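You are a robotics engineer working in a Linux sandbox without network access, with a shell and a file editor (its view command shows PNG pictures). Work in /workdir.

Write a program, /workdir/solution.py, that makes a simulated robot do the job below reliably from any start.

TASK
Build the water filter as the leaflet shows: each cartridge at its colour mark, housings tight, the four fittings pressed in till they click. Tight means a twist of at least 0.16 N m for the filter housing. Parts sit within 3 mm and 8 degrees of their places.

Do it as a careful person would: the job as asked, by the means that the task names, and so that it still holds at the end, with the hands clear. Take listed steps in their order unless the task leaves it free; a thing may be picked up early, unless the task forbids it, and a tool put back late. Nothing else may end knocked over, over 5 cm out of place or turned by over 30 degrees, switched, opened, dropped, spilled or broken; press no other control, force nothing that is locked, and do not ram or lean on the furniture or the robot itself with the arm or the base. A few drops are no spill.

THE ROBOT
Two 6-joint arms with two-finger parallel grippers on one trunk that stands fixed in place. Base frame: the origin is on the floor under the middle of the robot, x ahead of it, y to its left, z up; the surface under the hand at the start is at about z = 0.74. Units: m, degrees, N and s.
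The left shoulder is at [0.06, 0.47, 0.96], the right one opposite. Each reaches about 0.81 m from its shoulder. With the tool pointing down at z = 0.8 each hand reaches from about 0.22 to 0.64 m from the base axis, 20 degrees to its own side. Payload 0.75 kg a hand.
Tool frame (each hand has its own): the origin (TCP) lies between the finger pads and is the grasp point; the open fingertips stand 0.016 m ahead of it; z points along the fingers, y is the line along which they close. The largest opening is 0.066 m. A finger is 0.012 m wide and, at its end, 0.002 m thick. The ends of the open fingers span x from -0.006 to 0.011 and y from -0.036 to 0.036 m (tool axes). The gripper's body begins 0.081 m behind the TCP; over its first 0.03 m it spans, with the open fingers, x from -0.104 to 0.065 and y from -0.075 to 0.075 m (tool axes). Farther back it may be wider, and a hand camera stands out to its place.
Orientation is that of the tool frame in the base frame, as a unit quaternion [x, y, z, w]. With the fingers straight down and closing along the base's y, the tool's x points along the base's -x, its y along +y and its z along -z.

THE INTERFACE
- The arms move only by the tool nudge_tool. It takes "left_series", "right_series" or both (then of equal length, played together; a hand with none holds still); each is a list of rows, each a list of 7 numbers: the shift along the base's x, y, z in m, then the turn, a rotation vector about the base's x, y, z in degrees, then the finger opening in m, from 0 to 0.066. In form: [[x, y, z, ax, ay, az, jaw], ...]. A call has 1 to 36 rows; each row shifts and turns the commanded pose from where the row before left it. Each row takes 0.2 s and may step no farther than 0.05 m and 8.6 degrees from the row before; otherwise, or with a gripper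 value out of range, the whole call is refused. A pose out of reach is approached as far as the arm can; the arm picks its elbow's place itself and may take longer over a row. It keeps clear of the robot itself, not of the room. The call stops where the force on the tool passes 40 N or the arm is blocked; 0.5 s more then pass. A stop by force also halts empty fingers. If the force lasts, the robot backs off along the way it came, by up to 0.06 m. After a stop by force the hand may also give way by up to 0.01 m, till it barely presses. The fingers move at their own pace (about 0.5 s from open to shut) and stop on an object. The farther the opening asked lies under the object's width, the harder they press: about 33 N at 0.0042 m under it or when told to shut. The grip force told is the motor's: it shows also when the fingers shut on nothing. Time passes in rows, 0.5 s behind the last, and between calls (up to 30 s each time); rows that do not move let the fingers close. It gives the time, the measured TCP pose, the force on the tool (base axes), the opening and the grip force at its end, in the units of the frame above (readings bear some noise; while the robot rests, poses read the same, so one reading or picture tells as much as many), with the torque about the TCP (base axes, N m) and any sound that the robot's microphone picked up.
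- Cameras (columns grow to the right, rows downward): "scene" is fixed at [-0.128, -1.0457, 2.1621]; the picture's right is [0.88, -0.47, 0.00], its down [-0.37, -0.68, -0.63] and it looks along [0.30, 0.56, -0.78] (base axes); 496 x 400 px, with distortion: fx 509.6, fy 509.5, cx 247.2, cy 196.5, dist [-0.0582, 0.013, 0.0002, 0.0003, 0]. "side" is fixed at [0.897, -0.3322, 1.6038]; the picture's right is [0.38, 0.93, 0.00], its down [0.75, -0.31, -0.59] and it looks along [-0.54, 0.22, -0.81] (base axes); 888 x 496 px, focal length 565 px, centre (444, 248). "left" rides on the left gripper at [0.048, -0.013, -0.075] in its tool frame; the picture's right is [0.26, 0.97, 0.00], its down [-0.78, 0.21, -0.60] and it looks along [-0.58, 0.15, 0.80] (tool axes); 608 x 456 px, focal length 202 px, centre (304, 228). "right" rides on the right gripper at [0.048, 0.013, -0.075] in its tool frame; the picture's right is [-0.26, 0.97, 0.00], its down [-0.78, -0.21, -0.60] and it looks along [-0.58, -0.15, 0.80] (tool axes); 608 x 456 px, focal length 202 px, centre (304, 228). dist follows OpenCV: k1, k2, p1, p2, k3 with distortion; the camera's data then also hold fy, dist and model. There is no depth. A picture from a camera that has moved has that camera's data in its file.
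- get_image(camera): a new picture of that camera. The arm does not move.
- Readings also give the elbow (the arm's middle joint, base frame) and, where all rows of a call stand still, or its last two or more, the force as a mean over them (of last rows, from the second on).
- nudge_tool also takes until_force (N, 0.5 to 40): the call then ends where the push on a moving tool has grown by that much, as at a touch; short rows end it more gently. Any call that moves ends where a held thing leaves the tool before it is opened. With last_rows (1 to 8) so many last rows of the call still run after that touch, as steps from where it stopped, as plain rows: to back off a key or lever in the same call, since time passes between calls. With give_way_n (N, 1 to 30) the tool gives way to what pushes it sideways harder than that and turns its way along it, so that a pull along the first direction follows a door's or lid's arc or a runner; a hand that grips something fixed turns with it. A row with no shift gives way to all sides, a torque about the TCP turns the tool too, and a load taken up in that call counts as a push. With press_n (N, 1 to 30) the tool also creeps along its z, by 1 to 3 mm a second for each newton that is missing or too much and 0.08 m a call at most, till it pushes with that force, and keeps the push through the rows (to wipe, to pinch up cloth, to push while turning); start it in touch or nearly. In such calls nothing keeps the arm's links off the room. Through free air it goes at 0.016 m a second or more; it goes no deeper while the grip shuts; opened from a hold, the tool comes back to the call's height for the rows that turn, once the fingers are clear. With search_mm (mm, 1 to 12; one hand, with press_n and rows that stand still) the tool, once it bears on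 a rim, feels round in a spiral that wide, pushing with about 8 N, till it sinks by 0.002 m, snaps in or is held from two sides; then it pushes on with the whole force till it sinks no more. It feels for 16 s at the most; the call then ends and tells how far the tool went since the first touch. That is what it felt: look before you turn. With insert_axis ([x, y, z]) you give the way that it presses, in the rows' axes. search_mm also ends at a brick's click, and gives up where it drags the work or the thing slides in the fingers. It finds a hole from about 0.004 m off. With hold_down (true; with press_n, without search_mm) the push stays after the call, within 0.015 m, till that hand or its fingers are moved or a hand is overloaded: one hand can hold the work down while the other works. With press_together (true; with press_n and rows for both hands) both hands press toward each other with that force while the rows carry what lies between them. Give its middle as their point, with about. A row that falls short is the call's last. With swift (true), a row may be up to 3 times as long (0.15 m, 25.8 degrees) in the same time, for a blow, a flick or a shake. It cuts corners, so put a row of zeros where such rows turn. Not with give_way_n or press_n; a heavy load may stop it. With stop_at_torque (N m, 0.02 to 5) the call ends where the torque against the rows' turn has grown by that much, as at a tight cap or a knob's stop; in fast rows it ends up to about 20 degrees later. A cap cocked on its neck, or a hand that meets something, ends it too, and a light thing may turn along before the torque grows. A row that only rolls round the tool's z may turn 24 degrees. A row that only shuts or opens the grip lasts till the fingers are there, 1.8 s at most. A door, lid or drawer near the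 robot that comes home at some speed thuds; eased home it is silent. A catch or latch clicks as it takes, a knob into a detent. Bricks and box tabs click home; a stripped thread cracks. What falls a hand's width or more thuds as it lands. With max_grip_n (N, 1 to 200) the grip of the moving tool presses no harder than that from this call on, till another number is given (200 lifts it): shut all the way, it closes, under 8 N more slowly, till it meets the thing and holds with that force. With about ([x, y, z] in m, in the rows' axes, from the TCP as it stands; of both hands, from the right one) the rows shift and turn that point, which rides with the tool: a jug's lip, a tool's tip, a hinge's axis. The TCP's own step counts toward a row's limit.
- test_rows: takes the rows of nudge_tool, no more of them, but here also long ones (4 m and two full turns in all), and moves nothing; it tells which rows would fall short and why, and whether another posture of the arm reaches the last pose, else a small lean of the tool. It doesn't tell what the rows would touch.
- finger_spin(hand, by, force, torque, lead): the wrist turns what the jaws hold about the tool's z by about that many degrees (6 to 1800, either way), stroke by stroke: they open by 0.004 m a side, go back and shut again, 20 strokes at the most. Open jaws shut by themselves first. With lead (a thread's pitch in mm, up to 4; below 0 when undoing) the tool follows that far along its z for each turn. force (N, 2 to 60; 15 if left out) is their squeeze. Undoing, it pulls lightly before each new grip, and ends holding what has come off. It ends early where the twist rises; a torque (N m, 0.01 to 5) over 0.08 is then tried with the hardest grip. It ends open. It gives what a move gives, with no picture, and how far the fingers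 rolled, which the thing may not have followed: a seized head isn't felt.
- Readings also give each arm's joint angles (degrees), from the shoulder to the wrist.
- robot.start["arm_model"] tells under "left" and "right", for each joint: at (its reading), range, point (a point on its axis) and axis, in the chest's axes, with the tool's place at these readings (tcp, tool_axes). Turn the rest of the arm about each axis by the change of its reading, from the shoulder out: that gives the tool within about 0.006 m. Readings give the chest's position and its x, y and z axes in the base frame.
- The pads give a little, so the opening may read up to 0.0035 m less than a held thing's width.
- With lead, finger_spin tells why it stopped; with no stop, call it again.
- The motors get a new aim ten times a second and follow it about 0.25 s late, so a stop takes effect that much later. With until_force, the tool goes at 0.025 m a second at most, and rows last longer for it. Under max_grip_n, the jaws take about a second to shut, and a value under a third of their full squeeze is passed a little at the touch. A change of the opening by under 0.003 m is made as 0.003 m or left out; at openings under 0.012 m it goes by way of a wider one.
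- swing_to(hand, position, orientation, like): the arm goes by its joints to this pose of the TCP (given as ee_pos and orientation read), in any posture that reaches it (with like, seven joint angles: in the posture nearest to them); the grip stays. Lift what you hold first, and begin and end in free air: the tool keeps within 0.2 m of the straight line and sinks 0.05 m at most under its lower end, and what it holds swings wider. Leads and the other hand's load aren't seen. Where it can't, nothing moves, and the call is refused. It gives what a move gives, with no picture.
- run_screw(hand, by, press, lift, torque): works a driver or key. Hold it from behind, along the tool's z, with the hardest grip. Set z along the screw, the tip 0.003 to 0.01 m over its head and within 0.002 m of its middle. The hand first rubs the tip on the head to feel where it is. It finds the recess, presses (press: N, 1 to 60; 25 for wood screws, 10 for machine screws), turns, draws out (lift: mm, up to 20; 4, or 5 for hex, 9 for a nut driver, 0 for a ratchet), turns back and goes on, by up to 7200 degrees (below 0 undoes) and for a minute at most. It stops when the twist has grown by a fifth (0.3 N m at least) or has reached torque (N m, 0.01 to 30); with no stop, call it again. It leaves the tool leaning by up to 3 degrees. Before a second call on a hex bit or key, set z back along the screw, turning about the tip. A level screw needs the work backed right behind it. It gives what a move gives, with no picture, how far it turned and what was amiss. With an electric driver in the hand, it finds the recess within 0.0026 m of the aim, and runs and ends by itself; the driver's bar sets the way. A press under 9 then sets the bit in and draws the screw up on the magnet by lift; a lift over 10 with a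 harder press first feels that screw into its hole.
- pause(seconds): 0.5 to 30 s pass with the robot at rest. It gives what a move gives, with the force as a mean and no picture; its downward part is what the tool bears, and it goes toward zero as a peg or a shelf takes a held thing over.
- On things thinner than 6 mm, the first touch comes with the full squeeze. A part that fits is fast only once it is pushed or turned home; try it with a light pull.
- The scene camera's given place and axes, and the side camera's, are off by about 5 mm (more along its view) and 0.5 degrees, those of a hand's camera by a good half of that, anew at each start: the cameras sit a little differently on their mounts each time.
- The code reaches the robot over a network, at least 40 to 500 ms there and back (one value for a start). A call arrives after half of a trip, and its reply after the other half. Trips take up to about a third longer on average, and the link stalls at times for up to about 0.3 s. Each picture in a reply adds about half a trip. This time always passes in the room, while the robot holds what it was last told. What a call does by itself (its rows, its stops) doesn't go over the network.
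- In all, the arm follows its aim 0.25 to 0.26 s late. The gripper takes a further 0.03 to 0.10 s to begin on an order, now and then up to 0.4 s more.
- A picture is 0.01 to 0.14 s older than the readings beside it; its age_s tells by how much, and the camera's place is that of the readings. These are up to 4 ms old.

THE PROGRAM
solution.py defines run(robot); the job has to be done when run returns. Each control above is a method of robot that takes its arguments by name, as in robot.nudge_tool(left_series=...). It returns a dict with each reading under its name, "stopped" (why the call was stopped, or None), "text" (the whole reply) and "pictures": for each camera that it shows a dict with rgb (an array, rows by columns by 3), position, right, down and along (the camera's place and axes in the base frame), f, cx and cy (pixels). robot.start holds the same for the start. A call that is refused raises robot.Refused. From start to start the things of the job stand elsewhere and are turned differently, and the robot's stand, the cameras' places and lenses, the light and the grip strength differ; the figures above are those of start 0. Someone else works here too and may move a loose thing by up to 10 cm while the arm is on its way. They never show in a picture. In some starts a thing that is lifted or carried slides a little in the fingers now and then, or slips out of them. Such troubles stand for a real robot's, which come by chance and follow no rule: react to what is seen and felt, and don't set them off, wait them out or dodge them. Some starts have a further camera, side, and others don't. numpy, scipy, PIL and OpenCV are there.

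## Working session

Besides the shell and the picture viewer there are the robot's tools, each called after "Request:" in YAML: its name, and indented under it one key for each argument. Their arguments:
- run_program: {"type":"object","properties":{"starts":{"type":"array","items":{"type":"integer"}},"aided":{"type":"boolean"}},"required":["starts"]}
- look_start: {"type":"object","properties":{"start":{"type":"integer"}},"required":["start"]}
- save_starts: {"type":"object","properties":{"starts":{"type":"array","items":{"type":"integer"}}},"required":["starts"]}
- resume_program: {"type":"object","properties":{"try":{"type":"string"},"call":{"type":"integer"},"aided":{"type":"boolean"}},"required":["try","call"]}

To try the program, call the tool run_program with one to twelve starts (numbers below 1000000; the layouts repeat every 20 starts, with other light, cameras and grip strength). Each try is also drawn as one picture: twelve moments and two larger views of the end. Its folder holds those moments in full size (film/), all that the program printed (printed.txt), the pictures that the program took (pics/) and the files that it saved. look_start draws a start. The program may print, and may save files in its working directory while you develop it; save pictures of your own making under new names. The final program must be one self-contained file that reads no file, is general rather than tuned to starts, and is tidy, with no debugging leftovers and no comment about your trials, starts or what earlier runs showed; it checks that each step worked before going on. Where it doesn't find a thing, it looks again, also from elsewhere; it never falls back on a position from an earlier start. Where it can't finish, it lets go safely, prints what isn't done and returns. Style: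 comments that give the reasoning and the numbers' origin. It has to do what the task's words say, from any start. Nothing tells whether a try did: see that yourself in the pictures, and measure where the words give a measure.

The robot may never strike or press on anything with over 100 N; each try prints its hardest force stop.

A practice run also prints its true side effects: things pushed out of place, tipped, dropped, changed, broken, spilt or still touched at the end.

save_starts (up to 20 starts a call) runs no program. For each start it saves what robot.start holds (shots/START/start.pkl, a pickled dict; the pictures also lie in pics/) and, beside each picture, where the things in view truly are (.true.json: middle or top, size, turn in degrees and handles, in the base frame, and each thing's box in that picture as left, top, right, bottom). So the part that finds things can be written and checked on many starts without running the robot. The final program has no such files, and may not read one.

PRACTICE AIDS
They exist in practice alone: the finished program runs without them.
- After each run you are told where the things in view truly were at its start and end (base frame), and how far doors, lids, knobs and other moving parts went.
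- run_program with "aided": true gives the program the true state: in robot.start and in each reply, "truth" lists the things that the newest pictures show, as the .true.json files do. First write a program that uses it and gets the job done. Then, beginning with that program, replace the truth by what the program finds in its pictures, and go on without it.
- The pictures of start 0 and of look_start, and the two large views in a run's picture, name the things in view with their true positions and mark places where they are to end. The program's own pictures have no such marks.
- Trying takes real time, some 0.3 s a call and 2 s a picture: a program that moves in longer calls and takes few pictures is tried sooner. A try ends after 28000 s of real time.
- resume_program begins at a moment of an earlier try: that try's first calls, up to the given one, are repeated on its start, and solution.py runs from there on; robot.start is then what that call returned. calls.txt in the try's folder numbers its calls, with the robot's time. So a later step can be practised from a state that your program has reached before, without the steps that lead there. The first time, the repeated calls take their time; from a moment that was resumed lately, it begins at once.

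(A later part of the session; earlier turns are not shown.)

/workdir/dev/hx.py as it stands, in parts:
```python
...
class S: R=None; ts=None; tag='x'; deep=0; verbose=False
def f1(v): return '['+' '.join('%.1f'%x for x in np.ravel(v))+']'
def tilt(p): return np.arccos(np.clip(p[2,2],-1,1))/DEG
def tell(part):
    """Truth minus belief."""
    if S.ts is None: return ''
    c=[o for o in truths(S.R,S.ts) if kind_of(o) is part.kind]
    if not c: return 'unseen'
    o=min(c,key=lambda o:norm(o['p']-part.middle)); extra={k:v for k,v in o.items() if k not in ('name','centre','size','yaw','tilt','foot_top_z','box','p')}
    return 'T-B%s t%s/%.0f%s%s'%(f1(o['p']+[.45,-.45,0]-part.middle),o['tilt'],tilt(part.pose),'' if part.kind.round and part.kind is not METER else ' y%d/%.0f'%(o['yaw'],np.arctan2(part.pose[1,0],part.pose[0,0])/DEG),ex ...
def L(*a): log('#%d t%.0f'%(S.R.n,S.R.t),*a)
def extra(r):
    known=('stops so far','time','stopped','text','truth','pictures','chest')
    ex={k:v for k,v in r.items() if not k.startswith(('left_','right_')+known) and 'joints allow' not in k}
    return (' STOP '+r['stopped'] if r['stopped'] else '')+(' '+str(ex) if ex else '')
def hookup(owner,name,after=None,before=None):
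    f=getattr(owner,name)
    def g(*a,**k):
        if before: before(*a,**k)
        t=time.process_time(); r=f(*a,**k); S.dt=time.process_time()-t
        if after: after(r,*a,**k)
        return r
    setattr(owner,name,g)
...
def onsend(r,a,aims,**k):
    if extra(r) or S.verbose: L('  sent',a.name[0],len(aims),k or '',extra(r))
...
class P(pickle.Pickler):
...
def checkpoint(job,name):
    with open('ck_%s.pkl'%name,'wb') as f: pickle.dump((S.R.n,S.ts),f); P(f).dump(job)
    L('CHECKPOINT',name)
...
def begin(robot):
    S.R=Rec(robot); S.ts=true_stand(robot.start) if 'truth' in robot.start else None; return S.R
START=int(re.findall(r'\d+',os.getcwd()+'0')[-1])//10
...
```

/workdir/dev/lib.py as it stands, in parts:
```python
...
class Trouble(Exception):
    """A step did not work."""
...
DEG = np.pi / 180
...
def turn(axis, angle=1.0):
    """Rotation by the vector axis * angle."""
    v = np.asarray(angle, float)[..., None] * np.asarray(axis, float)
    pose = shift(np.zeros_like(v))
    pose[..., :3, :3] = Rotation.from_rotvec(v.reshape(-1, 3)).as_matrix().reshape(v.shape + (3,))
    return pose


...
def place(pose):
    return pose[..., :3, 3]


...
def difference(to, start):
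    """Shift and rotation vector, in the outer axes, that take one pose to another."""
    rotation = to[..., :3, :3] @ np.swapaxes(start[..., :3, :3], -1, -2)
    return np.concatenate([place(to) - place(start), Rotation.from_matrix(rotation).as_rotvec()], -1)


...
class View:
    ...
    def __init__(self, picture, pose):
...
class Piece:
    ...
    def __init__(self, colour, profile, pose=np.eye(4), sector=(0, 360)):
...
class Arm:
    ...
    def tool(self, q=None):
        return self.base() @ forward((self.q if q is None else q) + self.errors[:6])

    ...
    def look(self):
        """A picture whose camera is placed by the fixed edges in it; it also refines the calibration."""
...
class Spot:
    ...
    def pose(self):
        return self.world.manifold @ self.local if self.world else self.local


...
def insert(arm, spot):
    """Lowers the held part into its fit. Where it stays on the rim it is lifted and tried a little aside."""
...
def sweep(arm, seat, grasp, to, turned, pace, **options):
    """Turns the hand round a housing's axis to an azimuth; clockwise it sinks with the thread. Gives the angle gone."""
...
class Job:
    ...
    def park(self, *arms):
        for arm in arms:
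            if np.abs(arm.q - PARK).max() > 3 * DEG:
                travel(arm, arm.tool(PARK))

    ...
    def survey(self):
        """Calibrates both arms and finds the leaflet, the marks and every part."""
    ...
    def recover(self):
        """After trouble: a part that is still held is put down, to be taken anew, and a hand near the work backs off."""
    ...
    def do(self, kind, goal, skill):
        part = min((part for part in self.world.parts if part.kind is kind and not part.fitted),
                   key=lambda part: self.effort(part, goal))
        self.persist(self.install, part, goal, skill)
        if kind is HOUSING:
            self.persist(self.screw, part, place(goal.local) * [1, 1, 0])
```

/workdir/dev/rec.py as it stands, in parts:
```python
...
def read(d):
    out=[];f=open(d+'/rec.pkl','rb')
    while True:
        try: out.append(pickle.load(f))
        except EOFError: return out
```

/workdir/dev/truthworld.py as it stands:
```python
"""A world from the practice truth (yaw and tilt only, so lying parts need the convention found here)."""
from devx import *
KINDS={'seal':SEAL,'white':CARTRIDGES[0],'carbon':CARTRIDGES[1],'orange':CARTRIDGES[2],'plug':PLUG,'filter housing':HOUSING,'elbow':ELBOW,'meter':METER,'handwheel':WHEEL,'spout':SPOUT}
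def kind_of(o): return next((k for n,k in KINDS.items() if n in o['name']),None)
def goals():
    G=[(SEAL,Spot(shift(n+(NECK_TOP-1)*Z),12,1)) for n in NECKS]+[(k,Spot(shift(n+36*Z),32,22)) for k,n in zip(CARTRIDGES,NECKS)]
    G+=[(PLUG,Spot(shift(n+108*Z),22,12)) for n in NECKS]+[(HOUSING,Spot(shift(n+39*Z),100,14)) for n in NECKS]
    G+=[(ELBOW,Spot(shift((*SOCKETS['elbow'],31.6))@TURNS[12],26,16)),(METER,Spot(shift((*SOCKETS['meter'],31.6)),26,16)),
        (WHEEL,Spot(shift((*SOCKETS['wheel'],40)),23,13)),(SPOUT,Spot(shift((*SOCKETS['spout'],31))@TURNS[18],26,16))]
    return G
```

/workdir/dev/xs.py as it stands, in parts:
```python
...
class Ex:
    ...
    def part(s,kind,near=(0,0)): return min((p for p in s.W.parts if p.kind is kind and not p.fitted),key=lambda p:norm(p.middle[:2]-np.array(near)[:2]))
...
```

```bash
cd /workdir; cat src/i_*.py; cat dev/hx.py; cat solution.py
```

```text
# ------------------------------------------------------------------- the job
PARK = np.array([0, -30, 115, 0, 80, 0]) * DEG
# The left hand's poses for a look round (the right hand's are mirrored): place, then in degrees the heading
# away from the arm's own, the lean from upright, and the roll. They vary so as to calibrate the arm.
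SURVEY = [((20, 150, 230), 0, 5, 0), ((60, 90, 190), 20, 30, 0), ((40, 120, 210), -20, 15, 70), ((110, 60, 190), -25, 45, 0),
          ((210, 230, 220), 0, 25, -50), ((200, 360, 220), 10, 20, 20), ((30, 420, 200), 20, 10, -30), ((-10, 290, 200), 0, 10, 0)]
# Parts with telling colours are sought first, so that they are masked when the others are.
STOCK = [CARTRIDGES[2], *[PLUG] * 3, *[HOUSING] * 3, CARTRIDGES[1], *[SEAL] * 3, CARTRIDGES[0], WHEEL, ELBOW, METER, SPOUT]
SURE = 0.65                                                            # look-alikes reach a quality of 0.6 at most


def outlook(arm, at, heading, lean, roll):
    """A survey pose, drawn back towards the shoulder till it is in reach."""
    side = SIDES[arm.name]
    at = np.array(at) * [1, side, 1]
    away = unit((at - place(arm.base())) * [1, 1, 0])
    tools = (shift(at - np.arange(0, 300, 20)[:, None] * away) @ turn(Z, np.arctan2(away[1], away[0]) + side * heading * DEG)
             @ turn(Y, np.pi - lean * DEG) @ turn(Z, side * roll * DEG))
    return tools[np.argmax(slack(arm.joints(tools)) > 0)]


def workspace(points, margin=0):
    return (np.abs(points[..., 0] - 160) < 240 + margin) & (np.abs(points[..., 1]) < 560 + margin)


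class Job:
    def __init__(self, robot):
        fixed = [name for name in robot.start['pictures'] if name not in SIDES]
        pictures = [robot.start['pictures'][name] for name in fixed]
        for _ in range(3):
            stand, share = find_board([View(picture, camera_pose(picture)) for picture in pictures])
            if share > 0.4:
                break
            pictures = [robot.get_image(camera=name)['pictures'][name] for name in fixed]
        else:
            raise Trouble('the board is not in sight')
        self.world = World(stand)
        self.arms = [Arm(robot, name, self.world) for name in SIDES]

    def park(self, *arms):
        for arm in arms:
            if np.abs(arm.q - PARK).max() > 3 * DEG:
                travel(arm, arm.tool(PARK))

    def move(self, arm, tool):
        """One arm works at a time; the other waits in front of its shoulder."""
        self.park(*[other for other in self.arms if other is not arm])
        travel(arm, tool)

    # -- finding the parts
    def survey(self):
        """Calibrates both arms and finds the leaflet, the marks and every part."""
        views, world = [], self.world
        for arm in self.arms:
            arm.sight_fingers(arm.look())
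            arm.follow(np.linspace(arm.q, PARK, 30)[1:])
        for arm in self.arms:
            for pose in SURVEY:
                arm.follow(np.linspace(arm.q, arm.joints(outlook(arm, *pose)), 30)[1:])
                views.append(arm.look())
                arm.sight_fingers(views[-1])
            arm.follow(np.linspace(arm.q, PARK, 30)[1:])
        find_leaflet(world, views)
        for kind in STOCK:
            world.parts.append(Part(kind, shift(-999 * Z)))
            self.seek(world.parts[-1], views, zone=workspace)
        for part in world.parts:
            if part.quality < 0.9:
                self.seek(part, views, [part.pose], workspace)
            part.lost = part.quality < SURE
        for part in world.parts:
            if part.lost:
                self.hunt(part)
        closer = islice(self.looks((MANIFOLD[0][0] - 30, 55, 0)), 5)
        while not read_marks(world, views):
            views.append(next(closer, None))
            if not views[-1]:
                raise Trouble('the colour marks are not to be read')
        self.marks = read_marks(world, views)

    def looks(self, target, without=()):
        """Pictures of a point from above, each from another side."""
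        for arm, tool in vantages(self.world, self.arms, np.array(target), without):
            self.move(arm, tool)
            yield arm.look()

    def seek(self, part, views, hints=(), zone=None):
        part.quality, part.pose, part.spread = find(self.world, views, part, hints, zone)
        if part.kind is METER:
            part.oriented = False
            part.pose = part.pose @ read_dial(self.world, views, part)

    def confirm(self, part, view):
        """Whether the part is where it is thought to be; if so, its pose is refined. In shade its outline is enough."""
        spread = part.spread + doubt(shift(part.middle), part.pose, (1, 1, 0.2), (0.5, 0.5, 2))
        share, pose, spread = fit(self.world, [view], part, part.pose, spread, (5, 2.5, 1.2))
        colour = colour_score([Evidence(view, self.world, part)], part.shape, pose[None])[0]
        self.scores = share, colour
        if share < 0.5 and share + colour < 0.6:
            return False
        if part.kind is not SPOUT:                                      # chrome from the side misleads
            part.pose, part.spread = pose, spread
        if part.kind is METER:
            part.pose = part.pose @ read_dial(self.world, [view], part)
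        return True

    def hunt(self, part, hints=()):
        """Looks for a part: from above where it was, then from more and more places, nearest first."""
        last, views = np.maximum(part.middle, (-np.inf, -np.inf, 0)), []

        def rounds():
            for arm, tool in sorted(((arm, outlook(arm, *pose)) for arm in self.arms for pose in SURVEY),
                                    key=lambda station: norm(place(station[1]) - last)):
                self.move(arm, tool)
                yield arm.look()

        hints = [part.pose, *hints]
        for view in chain(islice(self.looks(last, [part]), 2), rounds()):
            views.append(view)
            if len(views) in (2, 4, 8, 16):
                self.seek(part, views, hints, workspace)
                expected = not part.lost and norm(part.middle - last) < 15
                if part.quality > (0.4 if expected else SURE + 0.16 - 0.015 * len(views)):
                    part.lost, part.verified = False, True
                    return
        part.lost = True
        raise Trouble(f'the {part.kind.name} is not to be found')

    # -- moving them
    def pick(self, arm, part, row):
        """Takes the part, unless the look from just above shows that the plan no longer fits."""
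        kind = part.kind
        grasp = kind.grasps[row, grasp_costs(self.world, arm, part, Spot(part.pose))[row].argmin()]
        planned, back = part.pose @ grasp, shift(-kind.back[row] * Z)
        arm.jaw, arm.row = kind.jaw[row], row
        self.move(arm, planned @ back)
        if not (self.confirm(part, arm.look()) or part.verified):
            return self.hunt(part)
        tool = part.pose @ grasp
        change = difference(tool, planned)
        if norm(change[:3]) > 6 or norm(change[3:]) > 8 * DEG:
            return
        arm.settle(tool @ back, 2.5)
        arm.line(tool, rest=2)
        arm.settle(tool, 1.4, 1)
        arm.grip(0)
        arm.send(max_grip_n=200)
        part.verified = False
        part.pose = shift(spin(arm.tool(), -carry(invert(arm.tool()), place(tool))[1] * Y)) @ part.pose    # centred by the jaws
        arm.hold(part)
        if arm.holds(kind.width[row]):
            arm.line(shift(28 * Z) @ arm.tool(), 0.4, rest=2)
        inspect(arm)

    def hover(self, arm, spot):
        """Carries the held part above a spot. Gives whether it can be put there the way it now sits in the hand."""
        for _ in range(3):
            costs = placing_costs(self.world, arm, spot)
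            if np.isinf(costs.min()):
                break
            miss = difference(arm.part.pose, shift(spot.lift * Z) @ spot.pose)
            if np.isfinite(costs[0]) and norm(miss[:3]) < 8 and norm(miss[3:]) < 10 * DEG:
                arm.settle(aim(arm, spot, spot.lift), 3)
                return True
            arm.regard(invert(arm.part.kind.symmetry[costs.argmin()]))
            self.move(arm, aim(arm, spot, spot.lift))
            inspect(arm)
        return False

    def put(self, arm, spot, skill):
        part = arm.part
        skill(arm, spot)
        let_go(arm, part.kind.jaw[arm.row], part.kind.back[arm.row])
        part.pose = spot.pose if spot.world else resting(self.world, part.shape, spot.pose)
        part.spread = doubt(part.pose, part.pose, (1.5, 1.5, 1), (3, 3, 5))

    def bring(self, part, goal, skill, patience=2):
        """Takes a part to its goal, by stopovers if need be, and puts it in with the skill. Plans anew after each step."""
        spots, enough = [goal], 8
        for _ in range(20):
            upright = part.pose[2, 2] > 0.9 and not any(arm.part for arm in self.arms)
            if part.lost or (upright and not part.verified and (part.kind is SPOUT or not part.oriented)):
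                self.hunt(part)
            try:
                enough, arm, row, spots = route(self.world, self.arms, part, goal, spots[:-1], enough + 1)
            except Blocked:
                if not patience or any(arm.part for arm in self.arms):
                    raise
                self.make_room(part, goal, patience - 1)
                continue
            if not arm.part:
                self.pick(arm, part, row)
            elif self.hover(arm, spots[0]):
                spot = spots.pop(0)
                final = spot is goal and (part.oriented or skill is lower)
                self.put(arm, spot, skill if final else lower)
                if final:
                    return arm
        raise Trouble(f'the {part.kind.name} does not get to its place')

    def possible(self, part, goal, without):
        """Whether the part could be brought to its goal if some others were gone."""
        parts, self.world.parts = self.world.parts, [other for other in self.world.parts if other not in without]
        try:
            return bool(route(self.world, self.arms, part, goal, enough=40))
        except Blocked:
            return False
        finally:
            self.world.parts = parts

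    def effort(self, part, goal):
        """The cost of bringing a part in one go; where that cannot be, a high one."""
        here, there = (np.array([grasp_costs(self.world, arm, part, spot).min(1) for arm in self.arms])
                       for spot in (Spot(part.pose), goal))
        return goal.cost + min((here + there).min(), 30 + here.min())

    def make_room(self, part, goal, patience):
        """Puts aside a loose part that keeps this one from its goal."""
        near = sorted((other for other in self.world.parts if other is not part and not other.fitted),
                      key=lambda other: norm(other.middle - [part.middle, place(goal.pose)]).min() - other.shape.radius)[:4]
        for count, other in enumerate(near):
            if self.possible(part, goal, near[:count + 1]):
                home = other.pose
                for spot in sorted(islice(stopovers(self.world, other), 40), key=lambda spot: self.effort(other, spot))[:12]:
                    other.pose = spot.pose
                    helps = self.possible(part, goal, near[:count])
                    other.pose = home
                    if helps:
                        return self.bring(other, spot, lower, patience)
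        raise Blocked(f'no room to bring the {part.kind.name} to its place')

    def recover(self):
        """After trouble: a part that is still held is put down, to be taken anew, and a hand near the work backs off."""
        for arm in self.arms:
            part, arm.rows = arm.part, []
            arm.reset_aim()
            if part and not part.fitted and arm.holds(part.kind.width[arm.row]):
                spot = min(islice(stopovers(self.world, part), 80),
                           key=lambda spot: spot.cost + spot.depth / 4 + placing_costs(self.world, arm, spot).min())
                if not self.hover(arm, spot):
                    raise Trouble(f'no place to put down the {part.kind.name}')
                self.put(arm, spot, lower)
            elif part or arm.clearance(arm.tool()[None], arm.width, [], 20)[0] < 12:
                let_go(arm, arm.width + 14, 45)
                if part:
                    part.lost = not part.fitted

    def persist(self, action, *arguments):
        """Tries something up to five times."""
        for attempt in range(5):
            try:
                if attempt:
                    self.recover()
                return action(*arguments)
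            except Trouble as trouble:
                last = trouble
        raise last

    # -- the steps
    def check(self, arm, part, seat):
        """Whether a picture shows the part on its seat. A seal may hang askew, with one side on the neck's rim."""
        hints = [seat.pose]
        if part.kind is SEAL:
            hints += list(seat.pose @ TURNS[::3] @ shift((0, 0, 12)) @ turn(Y, 20 * DEG))
        self.seek(part, [arm.look()], hints)
        if part.quality < 0.3 or abs(above(part, seat)) > 4:
            part.pose = seat.pose
            self.hunt(part, hints[1:])
        return norm(place(part.pose - seat.pose)) < 5 and abs(part.pose[2, 2]) > 0.98

    def install(self, part, goal, skill):
        """Brings a part to its place and makes sure that it sits there."""
        seat = Spot(shift((DECK + 0.6 - NECK_TOP + 1) * (skill is hook) * Z) @ goal.local, world=self.world)
        if not part.fitted:
            arm = self.bring(part, goal, skill)
            part.pose = seat.pose
            if skill is press and not part.fitted:
                raise Trouble(f'the {part.kind.name} did not click')
            if skill is not press and part.kind is not HOUSING and not self.check(arm, part, seat):
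                raise Trouble(f'the {part.kind.name} does not sit right')
        part.pose, part.fitted = seat.pose, True

    def screw(self, housing, neck):
        """Turns a housing on in brisk strokes, and for the last part in short slow ones, till it is tight."""
        world, seat = self.world, Spot(shift(neck + 40 * Z), world=self.world)
        arm, grasp, longest = best_stroke(world, self.arms, seat)
        start = shift(THREAD * max(1 - housing.turned / HOME, 0) * Z) @ seat.pose @ grasp
        arm.jaw = OPEN
        self.move(arm, start @ shift(-50 * Z))
        arm.look()
        arm.line(start, rest=2)
        while housing.turned < HOME + 500 * DEG:
            left = HOME - 50 * DEG - housing.turned
            brisk = left > 30 * DEG
            half = min(longest, left if brisk else 50 * DEG) / 2
            sweep(arm, seat, grasp, half, housing.turned, 1, rest=2)
            world.jolt(0.3)
            arm.look()
            arm.grip(0)
            angle, reply = sweep(arm, seat, grasp, -half, housing.turned, 1 if brisk else 0.32, rest=1, may_stop=True,
                                 bend=arm.bend(-2 * Z, place(seat.pose)),
                                 stop_at_torque=0.5 if brisk else 0.2, max_grip_n=200 if brisk else 20)
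            if not arm.holds(52):
                raise Trouble('missed the housing')
            housing.turned += angle
            if reply['stopped'] and self.tight(arm, seat, grasp, half - angle, housing):
                let_go(arm, OPEN, 50)
                housing.pose = seat.pose
                world.jolt(2)
                next(self.looks(carry(world.manifold, np.array([*SOCKETS['meter'], DECK]))))
                return
            arm.relax()
            arm.grip(OPEN)
        raise Trouble('the housing does not get tight')

    def tight(self, arm, seat, grasp, azimuth, housing):
        sweep(arm, seat, grasp, azimuth - 3 * DEG, housing.turned, 0.2, rest=4)
        return arm.twist > 0.28

    def steps(self):
        """The leaflet's steps in their order: kind of part, spot and skill. The middle neck is the hardest to get at."""
        def spot(at, z, lift, depth, yaw=0):
            return Spot(shift((*at[:2], z)) @ turn(Z, yaw * DEG), lift, depth, world=self.world)

        necks, marks = ([row[k] for k in (1, 0, 2)] for row in (NECKS, self.marks))
        return ([(SEAL, spot(neck, NECK_TOP - 1, 18, 0), hook) for neck in necks]
                + [(mark, spot(neck, 36, 32, 22), lower) for neck, mark in zip(necks, marks)]
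                + [(PLUG, spot(neck, 108, 22, 12), lower) for neck in necks]
                + [(HOUSING, spot(neck, 40 + THREAD, 92, 5.4), lower) for neck in necks]
                + [(ELBOW, spot(SOCKETS['elbow'], 31.6, 26, 16, 180), press), (METER, spot(SOCKETS['meter'], 31.6, 26, 16), press),
                   (SPOUT, spot(SOCKETS['spout'], 31, 26, 16, -90), press), (WHEEL, spot(SOCKETS['wheel'], 40, 23, 13), press)])

    def do(self, kind, goal, skill):
        part = min((part for part in self.world.parts if part.kind is kind and not part.fitted),
                   key=lambda part: self.effort(part, goal))
        self.persist(self.install, part, goal, skill)
        if kind is HOUSING:
            self.persist(self.screw, part, place(goal.local) * [1, 1, 0])
"""Practice harness: logs what the job does against the truth, and keeps checkpoints."""
import os,io,traceback
os.environ['OMP_NUM_THREADS']=os.environ['OPENBLAS_NUM_THREADS']='1'
from devx import *
from truthworld import kind_of
cv2.setNumThreads(1)
ALL={k.name:k for k in CARTRIDGES+[SEAL,PLUG,HOUSING,ELBOW,METER,WHEEL,SPOUT]}
class S: R=None; ts=None; tag='x'; deep=0; verbose=False
def f1(v): return '['+' '.join('%.1f'%x for x in np.ravel(v))+']'
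def tilt(p): return np.arccos(np.clip(p[2,2],-1,1))/DEG
def tell(part):
    """Truth minus belief."""
    if S.ts is None: return ''
    c=[o for o in truths(S.R,S.ts) if kind_of(o) is part.kind]
    if not c: return 'unseen'
    o=min(c,key=lambda o:norm(o['p']-part.middle)); extra={k:v for k,v in o.items() if k not in ('name','centre','size','yaw','tilt','foot_top_z','box','p')}
    return 'T-B%s t%s/%.0f%s%s'%(f1(o['p']+[.45,-.45,0]-part.middle),o['tilt'],tilt(part.pose),'' if part.kind.round and part.kind is not METER else ' y%d/%.0f'%(o['yaw'],np.arctan2(part.pose[1,0],part.pose[0,0])/DEG),extra or '')
def L(*a): log('#%d t%.0f'%(S.R.n,S.R.t),*a)
def extra(r):
    known=('stops so far','time','stopped','text','truth','pictures','chest')
    ex={k:v for k,v in r.items() if not k.startswith(('left_','right_')+known) and 'joints allow' not in k}
    return (' STOP '+r['stopped'] if r['stopped'] else '')+(' '+str(ex) if ex else '')
def hookup(owner,name,after=None,before=None):
    f=getattr(owner,name)
    def g(*a,**k):
        if before: before(*a,**k)
        t=time.process_time(); r=f(*a,**k); S.dt=time.process_time()-t
        if after: after(r,*a,**k)
        return r
    setattr(owner,name,g)
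def onlook(v,a):
    v.tool=v.pose@invert(a.mount())
    pickle.dump((S.tag,v.pose,v.tool,(v.image*255+.5).astype(np.uint8),truths(S.R,S.ts) if S.ts is not None else [],v.fingers,[(p.kind.name,p.pose,p.fitted) for p in a.world.parts],a.part and a.world.parts.index(a.part),a.world.slip,a.world.leaflet,a.gain),open('v_%04d_%s.pkl'%(S.R.n,S.tag),'wb'))
    if v.share<.5: L('  LOW share %.2f'%v.share)
def onsend(r,a,aims,**k):
    if extra(r) or S.verbose: L('  sent',a.name[0],len(aims),k or '',extra(r))
def install():
    hookup(lib.Arm,'look',onlook); hookup(lib.Arm,'send',onsend)
    hookup(lib,'inspect',lambda v,a:L('  inhand %.2f'%a.share,'at',f1(place(a.part.pose)),'moved',f1(a.part.middle-S.mid),tell(a.part),'w%.1f'%a.width),lambda a:setattr(S,'mid',a.part.middle))
    hookup(lib,'push',lambda r,a,T,force,**k:L('  push',force,'err',f1(difference(a.tool(),T)/np.repeat([1,DEG],3)),tell(a.part)))
    hookup(lib,'clasp',lambda r,a,T,*x:L('  clasp',r,'w%.1f'%a.width,'err',f1(difference(a.tool(),T)[:3]),'lean %.0f'%(180-tilt(T))))
    hookup(lib,'route',lambda r,w,arms,part,*x:L(' route %.1f'%r[0],r[1].name,'row',r[2],[(place(s.pose).round().astype(int).tolist(),round(tilt(s.pose))) for s in r[3][:-1]] or '','%.0fs'%S.dt if S.dt>2 else ''))
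    hookup(lib,'best_stroke',lambda r,*x:L('  stroke',r[0].name,'row',r[1],'lean %.0f'%(180-tilt(r[2])),'z %.0f'%r[2][2,3],'angle %.0f'%(r[3]/DEG)))
    hookup(lib,'swing',lambda r,a,c,angle,*x,**k:angle<0 and L('  swing Tz',r[a.name+'_wrist_torque'][2],'F',f1(r[a.name+'_contact_force']),'z%.1f'%a.tool()[2,3],tell(S.part)))
    hookup(lib.Job,'confirm',lambda r,j,p,v:L('  confirm q%.2f'%p.quality,'moved',f1(p.middle-S.mid),tell(p)),lambda j,p,v:setattr(S,'mid',p.middle))
    hookup(lib.Job,'hunt',lambda r,j,p:L('  hunted',p.kind.name,'q%.2f'%p.quality,f1(p.middle),tell(p)))
    hookup(lib.Job,'check',lambda r,j,a,p,s:L('  check q%.2f'%p.quality,f1(difference(p.pose,s.pose)/np.repeat([1,DEG],3)),tell(p),'slip',f1(j.world.slip/[1,1,DEG])))
    hookup(lib.Job,'survey',lambda r,j:L('stock',' '.join('%s%.2f'%(p.kind.name[:3],p.quality) for p in j.world.parts),[k.name[:3] for k in j.marks or []]))
class P(pickle.Pickler):
    def persistent_id(s,o):
        if isinstance(o,Kind): return 'K'+o.name
        if isinstance(o,Shape): return next(('S'+n for n,k in ALL.items() if k.shape is o),None)
        if isinstance(o,Rec): return 'R'
class U(pickle.Unpickler):
    def persistent_load(s,i): return S.R if i=='R' else ALL[i[1:]] if i[0]=='K' else ALL[i[1:]].shape
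def checkpoint(job,name):
    with open('ck_%s.pkl'%name,'wb') as f: pickle.dump((S.R.n,S.ts),f); P(f).dump(job)
    L('CHECKPOINT',name)
def restore(robot,path):
    with open('/workdir/runs/'+path,'rb') as f:
        n,S.ts=pickle.load(f); S.R=robot and Rec(robot,n); return U(f).load()
def begin(robot):
    S.R=Rec(robot); S.ts=true_stand(robot.start) if 'truth' in robot.start else None; return S.R
START=int(re.findall(r'\d+',os.getcwd()+'0')[-1])//10
def shot(f):
    """A kept view with the world as it was believed: view, world, held part."""
    tag,pose,tool,rgb,T,fingers,parts,held,slip,leaflet,gain=pickle.load(open(f,'rb'))
    v=View(dict(rgb=rgb,f=202.5,cx=304,cy=228),pose); v.tool,v.things,v.rgb,v.fingers,v.tag=tool,T,rgb,fingers,tag
    global W0
    if W0 is None: W0=World(true_stand(recs(f.split('/')[-2])[0][2]) if T else np.eye(4))
    W=W0; W.parts=[]; W.slide(slip); W.leaflet=leaflet
    for n,p,fitted in parts: W.parts.append(Part(ALL[n],p)); W.parts[-1].fitted=fitted
    balance(v,W,gain); return v,W,None if held is None else W.parts[held]
W0=None
def vfile(run,n): return glob.glob('/workdir/runs/%s/v_%04d_*'%(run,n))[0]
def crop(v,p,r,size=320,parts=()):
    d=norm(p-v.eye); z=unit(p-v.eye); x=unit(np.cross(v.pose[:3,1],z)); y=np.cross(z,x); g=np.linspace(-r,r,size)
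    im=np.ascontiguousarray(cv2.remap(v.rgb,v.project(p+g[None,:,None]*x+g[:,None,None]*y).astype(np.float32),None,cv2.INTER_CUBIC)[...,::-1])
    for (shape,pose),c in zip(parts,((0,0,255),(0,255,0),(255,255,0))):
        Q=carry(pose,shape.outline(carry(invert(pose),v.eye))[0]); Q=Q[v.sees(Q)]
        for u in ((((Q-v.eye)*(d/dot(Q-v.eye,z))[...,None])@np.c_[x,y])/r+1)*(size-1)/2: cv2.circle(im,tuple(u.round().astype(int).tolist()),1,c,-1)
    return im
def sheet(ims,cols=4,out='/tmp/p.png'):
    ims=list(ims); cols=min(cols,len(ims)); ims+=[0*ims[0]]*(-len(ims)%cols); cv2.imwrite(out,np.vstack([np.hstack(ims[k:k+cols]) for k in range(0,len(ims),cols)]))
import sys;sys.path.insert(0,'/workdir/dev')
from hx import *
def run(robot):
    install(); job=lib.Job(begin(robot)); S.tag='survey'; job.survey(); checkpoint(job,'0')
    for n,(kind,goal,skill) in enumerate(job.steps()):
        part=S.part=job.choose(kind,goal); S.tag='%s%d'%(kind.name[:3],n); L('STEP',n,kind.name,f1(part.middle),'tilt %.0f'%tilt(part.pose))
        try:
            arm=job.bring(part,goal,skill)
            if kind is SEAL: goal=Spot(shift(32*Z),on=goal.on)
            if kind is HOUSING:
                job.check(arm,part,goal); arm=job.screw(part,goal); goal=Spot(shift(41*Z),on=goal.on)
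            job.check(arm,part,goal); part.fitted=True
        except Trouble as e:
            L('TROUBLE',e)
            if any(a.part for a in job.arms): return
        checkpoint(job,str(n+1))
    job.park(*job.arms); L('cpu %.0f'%time.process_time())
```

```bash
cd /workdir; cat dev/devx.py dev/rec.py dev/truthworld.py dev/build.py dev/pk.py; ls runs/028_start0 | head -30; tail -30 runs/028_start0/log.txt
```

```text
"""Practice helpers."""
import re,sys,pickle,time,json,glob
sys.path.insert(0,'/workdir/dev')
import lib
from lib import *
np.set_printoptions(precision=2,suppress=True,linewidth=220)
class Rec:
    def __init__(s,robot,n=0):
        s._r=robot; s.start=robot.start; s.Refused=robot.Refused; s.f=open('rec.pkl','wb'); s.n=n; s.truth={}; s.t=0; s._d('start',{},robot.start)
    def _d(s,n,kw,r):
        r2=dict(r); r2['pictures']={k:{a:b for a,b in v.items() if a!='rgb'} for k,v in r.get('pictures',{}).items()}
        s.t=r.get('time',s.t); s.last=r
        pickle.dump((n,kw,r2,s.n),s.f); s.f.flush()
    def __getattr__(s,n):
        if n.startswith('_'): raise AttributeError(n)
        def call(**kw):
            r=getattr(s._r,n)(**kw); s.n+=1; s._d(n,kw,r); return r
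        return call
    def __reduce__(s): return (int,(s.n,))
LOG=None
def log(*a):
    global LOG
    if LOG is None: LOG=open('log.txt','w')
    print(*a,file=LOG,flush=True)
def things(r):
    t=r['truth']; return t['things'] if isinstance(t,dict) else t
def true_stand(r):
    S={tuple(o['centre']) for o in things(r) if o['name']=='housing seal'}; assert len(S)==3
    c=np.mean(list(S),0)*1000; return shift([-c[0],-c[1],-751])
def ori(az,tilt,roll=0,p=(0,0,0)):
    return shift(p)@turn(Z,az*DEG)@turn(Y,(180-tilt)*DEG)@turn(Z,roll*DEG)
def jmove(a,T,**kw):
    q=a.joints(T); assert np.isfinite(q).all(),'reach'
    return a.follow(np.linspace(a.q,q,30)[1:],**kw)
def heading(a,p): d=np.array(p)-place(a.base()); return np.arctan2(d[1],d[0])/DEG
def st(a,T=None):
    r=a.reply;h=a.name;s='#%d t%.0f %s '%(a.robot.n,r['time'],h[0])
    if T is not None: d=difference(a.tool(),T); s+='err %s %s '%(d[:3].round(1),(d[3:]/DEG).round(1))
    else: s+='at %s '%place(a.tool()).round(1)
    s+='lag%s F%s Tz%.2f w%.1f g%.0f'%(((inverse(a.aim)-a.aim_for(a.q,0))/DEG).round(1),a.force.round(0),r[h+'_wrist_torque'][2],a.width,r[h+'_finger_force'])
    s=re.sub(r' +',' ',s).replace('[ ','[').replace(' ]',']').replace('. ',' ').replace('.]',']')
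    known=('stops so far','time','stopped','text','truth','pictures','chest')
    ex={k:v for k,v in r.items() if not k.startswith(('left_','right_')+known) and 'joints allow' not in k}
    return s+(' STOP '+r['stopped'] if r['stopped'] else '')+(' '+str(ex) if ex else '')
def save(R,name,obj): pickle.dump((R.n,obj),open('ck_%s.pkl'%name,'wb')); log('CHECKPOINT',name,R.n)
def tr(R,stand,*names):
    return [(o['name'],carry(stand,np.array(o['centre'])*1000).round(1).tolist(),o['tilt'],o['yaw']) for o in things(R.last) if any(n in o['name'] for n in names)]
def park(a): a.follow(np.linspace(a.q,PARK,30)[1:])
def truths(R,stand): return [dict(o,p=carry(stand,np.array(o['centre'])*1000)) for o in things(R.last)] if 'truth' in R.last else []
def keep(R,v,name,stand):
    pickle.dump((name,v.pose,v.tool,(v.image*255+.5).astype(np.uint8),truths(R,stand),v.fingers),open('v_%03d_%s.pkl'%(R.n,name),'wb'))
def loadview(f):
    name,pose,tool,rgb,T,*more=pickle.load(open(f,'rb')); v=View(dict(rgb=rgb,f=202.5,cx=304,cy=228),pose); v.tool=tool; v.things=T; v.name=name; v.rgb=rgb
    c,r=hand_balls(tool,66); v.fingers=more[0] if more else (c[:2*len(FINGER)],r[:2*len(FINGER)])
    return v
def boot(robot):
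    R=Rec(robot); stand,share=find_board([View(p,camera_pose(p)) for c,p in robot.start['pictures'].items() if c in ('scene','side')])
    W=World(stand); A={h:Arm(R,h,W) for h in SIDES}; ts=true_stand(robot.start); V=[]
    for h,a in A.items(): v=a.look(); f=a.sight_fingers(v); log(h,'share %.2f fing %.2f'%(v.share,f)); park(a)
    for h,a in A.items():
        s=SIDES[h]
        for p,az,tilt,roll in SURVEY:
            for back in range(0,200,20):
                T=shift(-back*unit((np.array(p)*[1,s,1]-place(a.base()))*[1,1,0]))@hand_pose(a,np.array(p)*[1,s,1],az*s,tilt,roll*s)
                if slack(a.joints(T))>0: break
            else: log('skip',p); continue
            jmove(a,T); v=a.look(); f=a.sight_fingers(v); log(st(a,T),back,'share %.2f fing %.2f'%(v.share,f)); keep(R,v,'survey'+h[0],ts); V.append(v)
        park(a)
    return R,ts,W,A,V
def resume(robot,f):
    n,(W,A,*more)=pickle.load(open('/workdir/runs/'+f,'rb')); R=Rec(robot,n)
    for a in A.values():
        a.robot=R
        if a.aim.shape==(6,):
            a.lead=np.r_[np.zeros(6), PLAY]; a.lead_spread=np.diag(np.r_[[0.03 * DEG] * 6, 0.2 * PLAY] ** 2); a.part=None; a.reset_aim()
    return (R,W,A,*more)
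def recs(run):
    f=open('/workdir/runs/%s/rec.pkl'%run,'rb');o=[]
    while True:
        try:o.append(pickle.load(f))
        except EOFError: return o
def readq(r,h):
    P=shift(1000*np.array(r[h+'_ee_pos']));P[:3,:3]=Rotation.from_quat(r[h+'_orientation']).as_matrix()
    return inverse(invert(shift([60,470*SIDES[h],960]))@P)
import pickle,time
class Rec:
    """Wraps the robot and records every call."""
    def __init__(s,robot): s._r=robot; s.start=robot.start; s.Refused=robot.Refused; s.f=open('rec.pkl','wb'); s._d('start',{},robot.start,0)
    def _d(s,n,kw,r,dt):
        r2=dict(r); r2['pictures']={k:{a:b for a,b in v.items() if a!='rgb'} for k,v in r.get('pictures',{}).items()}
        pickle.dump((n,kw,r2,dt),s.f); s.f.flush()
    def __getattr__(s,n):
        def call(**kw):
            t=time.time()
            try: r=getattr(s._r,n)(**kw)
            except s._r.Refused as e:
                s._d(n,kw,{'refused':str(e)},0); raise
            s._d(n,kw,r,time.time()-t); return r
        return call
def read(d):
    out=[];f=open(d+'/rec.pkl','rb')
    while True:
        try: out.append(pickle.load(f))
        except EOFError: return out
"""A world from the practice truth (yaw and tilt only, so lying parts need the convention found here)."""
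from devx import *
KINDS={'seal':SEAL,'white':CARTRIDGES[0],'carbon':CARTRIDGES[1],'orange':CARTRIDGES[2],'plug':PLUG,'filter housing':HOUSING,'elbow':ELBOW,'meter':METER,'handwheel':WHEEL,'spout':SPOUT}
def kind_of(o): return next((k for n,k in KINDS.items() if n in o['name']),None)
def goals():
    G=[(SEAL,Spot(shift(n+(NECK_TOP-1)*Z),12,1)) for n in NECKS]+[(k,Spot(shift(n+36*Z),32,22)) for k,n in zip(CARTRIDGES,NECKS)]
    G+=[(PLUG,Spot(shift(n+108*Z),22,12)) for n in NECKS]+[(HOUSING,Spot(shift(n+39*Z),100,14)) for n in NECKS]
    G+=[(ELBOW,Spot(shift((*SOCKETS['elbow'],31.6))@TURNS[12],26,16)),(METER,Spot(shift((*SOCKETS['meter'],31.6)),26,16)),
        (WHEEL,Spot(shift((*SOCKETS['wheel'],40)),23,13)),(SPOUT,Spot(shift((*SOCKETS['spout'],31))@TURNS[18],26,16))]
    return G
import glob,sys
src=''.join(open(f).read().rstrip('\n')+'\n\n\n' for f in sorted(glob.glob('/workdir/src/[a-z]_*.py'))).rstrip('\n')+'\n'
open(sys.argv[1] if len(sys.argv)>1 else '/workdir/dev/lib.py','w').write(src)
"""pk.py RUN:call[:kind] ... : crops round the held part (or the nearest of that kind), believed outline in red."""
from hx import *
ims=[]
for a in sys.argv[1:]:
    run,n,*k=a.split(':'); run=run.replace('s','_start'); v,W,p=shot(vfile(run,int(n)))
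    if k and k[0]=='all': im=cv2.resize(v.rgb[...,::-1],(320,320),interpolation=cv2.INTER_AREA)
    else:
        if k: p=min((p for p in W.parts if p.kind.name.startswith(k[0])),key=lambda p:norm(p.middle-place(v.tool)))
        im=crop(v,p.middle,p.shape.radius*1.25+8,parts=[(p.shape,p.pose)])
    cv2.putText(im,a,(3,14),0,.5,(0,255,255)); ims.append(im)
sheet(ims)
calls.txt
ck_0.pkl
ck_1.pkl
ck_10.pkl
ck_11.pkl
ck_12.pkl
ck_13.pkl
ck_14.pkl
ck_2.pkl
ck_3.pkl
ck_4.pkl
ck_5.pkl
ck_6.pkl
ck_7.pkl
ck_8.pkl
ck_9.pkl
film
film.png
log.txt
pics
printed.txt
rec.pkl
solution.py
v_0003_survey.pkl
v_0005_survey.pkl
v_0008_survey.pkl
v_0010_survey.pkl
v_0012_survey.pkl
v_0014_survey.pkl
v_0016_survey.pkl
#776 t2121   inhand 0.65 at [44.9 -226.8 28.5] moved [-0.1 0.3 -0.3] T-B[0.8 0.4 -0.5] t0/3 y68/158 w30.3
#776 t2121  route 0.8 right row 323  
#779 t2131   inhand 0.63 at [121.6 -22.5 57.1] moved [-0.1 0.2 0.7] T-B[-0.7 0.5 -1.1] t2/2 y-92/-3 w30.3
#787 t2146   push 2 err [1.5 -0.8 0.0 0.1 0.1 -0.4] T-B[-0.3 0.7 -0.7] t4/0 y-91/-2
#788 t2146   inhand 0.59 at [123.0 -22.3 39.6] moved [0.4 -0.1 0.0] T-B[-0.6 0.8 -1.7] t4/0 y-91/-1 w30.3
#789 t2149   push 6 err [1.4 -0.6 2.3 0.2 0.3 -0.4] T-B[-1.2 0.4 -0.9] t2/0 y-92/-2
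#790 t2151   sent r 6   {'heard': 'snap'}
#790 t2151   push 12 err [0.7 -0.8 1.2 0.6 0.5 -0.8] T-B[-0.5 0.6 -0.8] t0/1 y-93/-2
#791 t2154   push 12 err [0.8 -0.7 1.1 0.6 0.8 -1.1] T-B[-0.5 0.5 -0.7] t0/1 y-93/-2
#795 t2159   check q0.15 [-3.0 2.5 -2.0 2.9 3.1 -0.9] T-B[2.0 -1.7 2.4] t0/4 y-93/-2 slip [-7.5 -6.0 -1.3]
#795 t2159 CHECKPOINT 14
#795 t2159 STEP 14 spout [190.5 -339.4 70.8] tilt 4
#795 t2159  route 1.8 right row 837  
#797 t2165   confirm q0.86 moved [4.3 -1.7 2.1] T-B[1.7 0.6 -1.9] t5/0 y-79/-77
#797 t2165  route 1.8 right row 837  
#799 t2170   confirm q0.89 moved [0.7 0.6 -0.2] T-B[1.0 0.0 -1.8] t5/2 y-79/-77
#802 t2178   clasp True w8.7 err [0.8 0.7 0.6] lean 13
#804 t2180   inhand 0.35 at [190.3 -308.8 25.1] moved [0.3 -0.8 -3.2] T-B[-0.3 0.2 1.7] t5/3 y-78/-78 w8.7
#804 t2180  route 0.7 right row 837  
#806 t2185   inhand 0.50 at [195.2 -130.8 60.4] moved [0.5 1.9 -1.0] T-B[-1.6 -1.9 2.0] t2/3 y-92/-90 w8.7
#808 t2189   inhand 0.53 at [191.5 -140.6 56.4] moved [-0.2 -0.4 0.5] T-B[-1.5 -0.8 2.4] t1/1 y-94/-92 w8.7
#816 t2205   push 2 err [0.2 0.4 -2.8 0.4 0.2 -0.3] T-B[-1.6 -1.2 2.1] t1/0 y-93/-92
#817 t2205   inhand 0.52 at [193.0 -137.8 36.4] moved [0.3 0.0 0.0] T-B[-1.8 -1.3 2.1] t1/1 y-93/-92 w8.7
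#818 t2208   push 6 err [-0.3 0.3 0.9 0.9 0.6 -0.7] T-B[-1.0 -1.2 1.6] t0/1 y-94/-92
#819 t2210   push 12 err [0.0 -0.0 0.7 2.3 0.9 -1.6] T-B[-0.7 -1.4 2.6] t0/3 y-94/-93
#820 t2212   push 17 err [0.6 0.7 -1.9 2.8 1.1 -1.6] T-B[-1.1 -1.3 5.6] t1/3 y-94/-93
#821 t2215   push 22 err [-0.1 0.4 -8.3 3.1 1.9 -2.0] T-B[-1.0 -2.1 12.1] t0/4 y-94/-94
#822 t2218   push 27 err [-0.2 0.4 -9.6 4.2 2.0 -2.6] T-B[-0.5 -2.5 14.0] t0/5 y-94/-94
#823 t2221   push 32 err [-0.2 1.1 -11.8 4.3 2.2 -2.6] T-B[-0.4 -3.2 16.2] t0/5 y-94/-94
#825 t2225 TROUBLE the spout did not click
```

```bash
cd /workdir; grep -n "swing\|stroke\|STOP" runs/028_start0/log.txt | cut -c1-220 | sed -n 1,75p; cat runs/028_start0/printed.txt | head -20
```

```text
176:#363 t943   stroke right row 49 lean 30 z 111 angle 120
178:#374 t976   swing Tz 0.09 F [-5.1 -6.6 1.1] z111.2 T-B[0.7 -0.5 -1.4] t0/1
180:#383 t1004   swing Tz 0.11 F [-5.3 -6.2 2.4] z107.5 T-B[0.7 -0.5 -2.4] t0/1
182:#395 t1038   swing Tz 0.1 F [-4.1 -5.1 1.1] z108.7 T-B[-0.3 -0.5 -3.4] t0/1
184:#403 t1064   swing Tz 0.08 F [-4.1 -4.4 0.6] z109.6 T-B[-0.3 -0.5 -4.4] t0/1
186:#410 t1089   swing Tz 0.09 F [-5.7 -7.2 2.3] z104.3 T-B[-0.3 -0.5 -5.4] t0/1
188:#417 t1114   swing Tz 0.08 F [-4.2 -5.5 0.6] z103.1 T-B[-0.3 -0.5 -6.4] t0/1
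190:#427 t1145   swing Tz 0.12 F [-6.3 -7.1 2.6] z103.4 T-B[-0.3 -0.5 -7.4] t0/1
192:#437 t1175   swing Tz 0.08 F [-3.9 -7.0 0.7] z102.9 T-B[-0.3 -0.5 -8.4] t0/1
194:#445 t1202   swing Tz 0.16 F [-7.2 -7.6 2.0] z101.6 T-B[-0.3 -0.5 -9.4] t0/1
196:#457 t1235   swing Tz 0.13 F [-1.4 -3.0 1.4] z101.1 T-B[-0.3 -1.5 -9.4] t0/1
198:#465 t1262   swing Tz 0.24 F [-2.0 -5.6 2.1] z100.5 T-B[-4.3 -6.5 -9.4] t0/1
200:#472 t1287   swing Tz 0.35 F [-3.5 -8.9 2.6] z98.5 T-B[-4.3 -6.5 -9.4] t0/1
218:#504 t1358   stroke left row 67 lean 30 z 121 angle 120
220:#510 t1380   swing Tz 0.1 F [-6.9 4.3 0.5] z119.7 T-B[-1.9 -0.4 0.3] t0/0
222:#517 t1404   swing Tz 0.08 F [4.1 -3.3 3.7] z118.4 T-B[-1.9 -0.4 -0.7] t0/0
224:#524 t1429   swing Tz 0.1 F [-8.2 4.1 -0.3] z117.3 T-B[-1.9 -0.4 -1.7] t0/0
226:#531 t1454   swing Tz 0.09 F [-7.0 4.8 0.4] z116.7 T-B[-2.9 -0.4 -2.7] t0/0
228:#538 t1481   swing Tz 0.1 F [-7.6 3.7 0.3] z115.2 T-B[-2.9 -0.4 -3.7] t0/0
230:#546 t1508   swing Tz 0.08 F [-2.1 1.3 2.3] z111.6 T-B[-2.9 -0.4 -4.7] t0/0
232:#553 t1532   swing Tz 0.11 F [-8.1 4.8 0.5] z113.2 T-B[-2.9 -0.4 -5.7] t0/0
234:#561 t1558   swing Tz 0.1 F [-7.4 5.5 0.8] z112.5 T-B[-2.9 0.6 -6.7] t0/0
236:#568 t1583   swing Tz 0.31 F [-9.4 6.9 0.6] z112.1 T-B[-2.9 0.6 -7.7] t0/0
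265:#665 t1790   stroke right row 86 lean 2 z 125 angle 210
267:#672 t1823   swing Tz 0.07 F [7.7 4.0 -0.1] z119.7 T-B[0.7 -2.0 3.8] t0/2
269:#682 t1861   swing Tz 0.05 F [8.1 5.3 -0.1] z120.1 T-B[0.7 -2.0 2.8] t0/2
271:#690 t1894   swing Tz 0.07 F [4.0 1.7 0.4] z119.5 T-B[0.7 -2.0 0.8] t0/2
273:#698 t1928   swing Tz 0.04 F [6.3 4.6 -0.4] z117.7 T-B[0.7 -2.0 -1.2] t0/2
275:#706 t1962   swing Tz 0.05 F [3.5 3.6 0.8] z116.0 T-B[0.7 -2.0 -3.2] t0/2
277:#714 t1989   sent r 63 {'stop_at_torque': 0.25}  STOP stopped in row 21 (right hand): the torque grew by the amount asked; the commanded pose is now the measured one
278:#714 t1989   swing Tz -0.14 F [-1.9 -3.0 -0.8] z115.9 T-B[-2.3 -3.0 -3.2] t0/2
```

```bash
cd /workdir; cp -r src bak/src_c7; python3 - <<'E'
import re
s=open('dev/hx.py').read()
a=s.index('def onsend'); b=s.index('class P(pickle')
new='''def onsend(r,a,*x,**k):
    if extra(r) or S.verbose: L('  sent',a.name[0],k or '',extra(r))
D6=np.repeat([1,DEG],3)
def install():
    hookup(lib.Arm,'look',onlook); hookup(lib.Arm,'send',onsend)
    hookup(lib,'inspect',lambda v,a:L('  inhand %.2f/%.2f'%a.shares,'at',f1(place(a.part.pose)),'moved',f1(a.part.middle-S.mid),tell(a.part),'w%.1f'%a.width),lambda a:setattr(S,'mid',a.part.middle))
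    hookup(lib,'push',lambda r,a,T,force,*x,**k:L('  push',force,'err',f1(difference(a.tool(),T)/D6),tell(a.part),'Fz%.1f'%r[a.name+'_contact_force'][2]))
    hookup(lib.Arm,'hold',lambda r,a,p:L('  hold w%.1f'%a.width,'lean %.0f'%(180-tilt(a.tool())),tell(p)))
    hookup(lib,'let_go',lambda r,a,*x:L('  let go'))
    hookup(lib,'route',lambda r,w,arms,part,*x,**k:S.deep or L(' route',part.kind.name[:6],'%.1f'%r[0],r[1].name,'row',r[2],[(place(s.pose).round().astype(int).tolist(),round(tilt(s.pose))) for s in r[3][:-1]] or '','%.0fs'%S.dt if S.dt>2 else ''))
    hookup(lib,'best_stroke',lambda r,*x:L('  stroke',r[0].name,'lean %.0f'%(180-tilt(r[1])),'z %.0f'%r[1][2,3],'angle %.0f'%(r[2]/DEG)))
    hookup(lib,'sweep',lambda r,a,seat,g,to,turned,*x,**k:r[0]>0 and L('  sweep %.0f+%.0f'%(turned/DEG,r[0]/DEG),'Tz',a.twist,'F',f1(r[1][a.name+'_contact_force']),'w%.1f'%a.width,tell(S.part),'slip',f1(a.world.slip/[1,1,DEG])))
    hookup(lib.Job,'confirm',lambda r,j,p,v:L('  confirm',r,'%.2f %.2f'%j.scores,'moved',f1(p.middle-S.mid),tell(p)),lambda j,p,v:setattr(S,'mid',p.middle))
    hookup(lib.Job,'hunt',lambda r,j,p,*x:L('  hunted',p.kind.name,'q%.2f'%p.quality,f1(p.middle),tell(p)))
    hookup(lib.Job,'check',lambda r,j,a,p,s:L('  check',r,'q%.2f'%p.quality,f1(difference(p.pose,s.pose)/D6),tell(p),'slip',f1(j.world.slip/[1,1,DEG])))
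    hookup(lib.Job,'survey',lambda r,j:L('stock',' '.join('%s%.2f'%(p.kind.name[:3],p.quality) for p in j.world.parts),[k.name[:3] for k in j.marks or []]))
    hookup(lib.Job,'install',None,lambda j,p,g,k:(setattr(S,'part',p),L('STEP',S.tag,f1(p.middle),'tilt %.0f'%tilt(p.pose),'wall %.0f'%(time.time()-T0))))
    hookup(lib.Job,'make_room',None,lambda j,p,*x:L(' make room for',p.kind.name))
    hookup(lib.Job,'recover',None,lambda j:L(' recover'))
    f=lib.Job.possible
    def possible(*a):
        S.deep+=1
        try: return f(*a)
        finally: S.deep-=1
    lib.Job.possible=possible
    def init(s,*a): Exception.__init__(s,*a); S.deep or S.R is None or L('TROUBLE',*a)
    lib.Trouble.__init__=init
T0=time.time()
class Late(BaseException): pass
def cap(seconds):
    def late(*a,**k):
        if time.time()-T0>seconds: raise Late()
    hookup(lib.Arm,'send',None,late)
def steps(job,chosen,after=None):
    """Runs these steps; goes on after trouble if the hands are empty."""
    try:
        for n in chosen:
            step=job.steps()[n]; S.tag='%s%d'%(step[0].name[:3],n); t=S.R.t
            try: job.do(*step); L('DONE',S.tag,'in %.0f'%(S.R.t-t))
            except Exception as e:
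                L('FAILED',S.tag,traceback.format_exc() if not isinstance(e,Trouble) else e)
                job.recover()
            checkpoint(job,str(n+1))
            if after: after(job,n)
        job.park(*job.arms)
    except Late: L('LATE')
    except Exception: L('ABORT',traceback.format_exc())
    L('END cpu %.0f wall %.0f'%(time.process_time(),time.time()-T0))
'''
open('dev/hx.py','w').write(s[:a]+new+s[b:])
E
cat > solution.py <<'E'
import sys;sys.path.insert(0,'/workdir/dev')
from hx import *
def run(robot):
    install(); cap(1500)
    tight=lib.Job.tight
    def ramp(job,arm,seat,grasp,az,housing):
        ok=tight(job,arm,seat,grasp,az,housing); L('  tight',ok)
        if ok and START in (0,5):
            for k in range(1,9):
                lib.sweep(arm,seat,grasp,az-(3+3*k)*DEG,housing.turned,0.2,rest=4,may_stop=True,max_grip_n=20 if START==0 else 200)
                L('   ramp',k,arm.twist,f1(difference(arm.tool(),seat.pose@turn(Z,az)@grasp)/D6)); arm.look(); L('   ',tell(housing),f1(job.world.slip/[1,1,DEG]))
        return ok
    lib.Job.tight=ramp
    job=lib.Job(begin(robot)); S.tag='survey'; job.survey(); checkpoint(job,'0')
    plan={0:[0,3,6,9],5:[1,4,7,10],9:[2,5,8,11],11:[0,3,6,9],
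          1:range(9),2:range(9),12:range(9),14:range(9)}.get(START,[12,13,14,15,0,1,2])
    steps(job,plan)
E
python3 dev/build.py; python3 -c "
import sys;sys.path.insert(0,'dev')
import hx; hx.install(); print('ok')"; python3 -m pyflakes dev/lib.py 2>/dev/null | head
```

```text
ok
```

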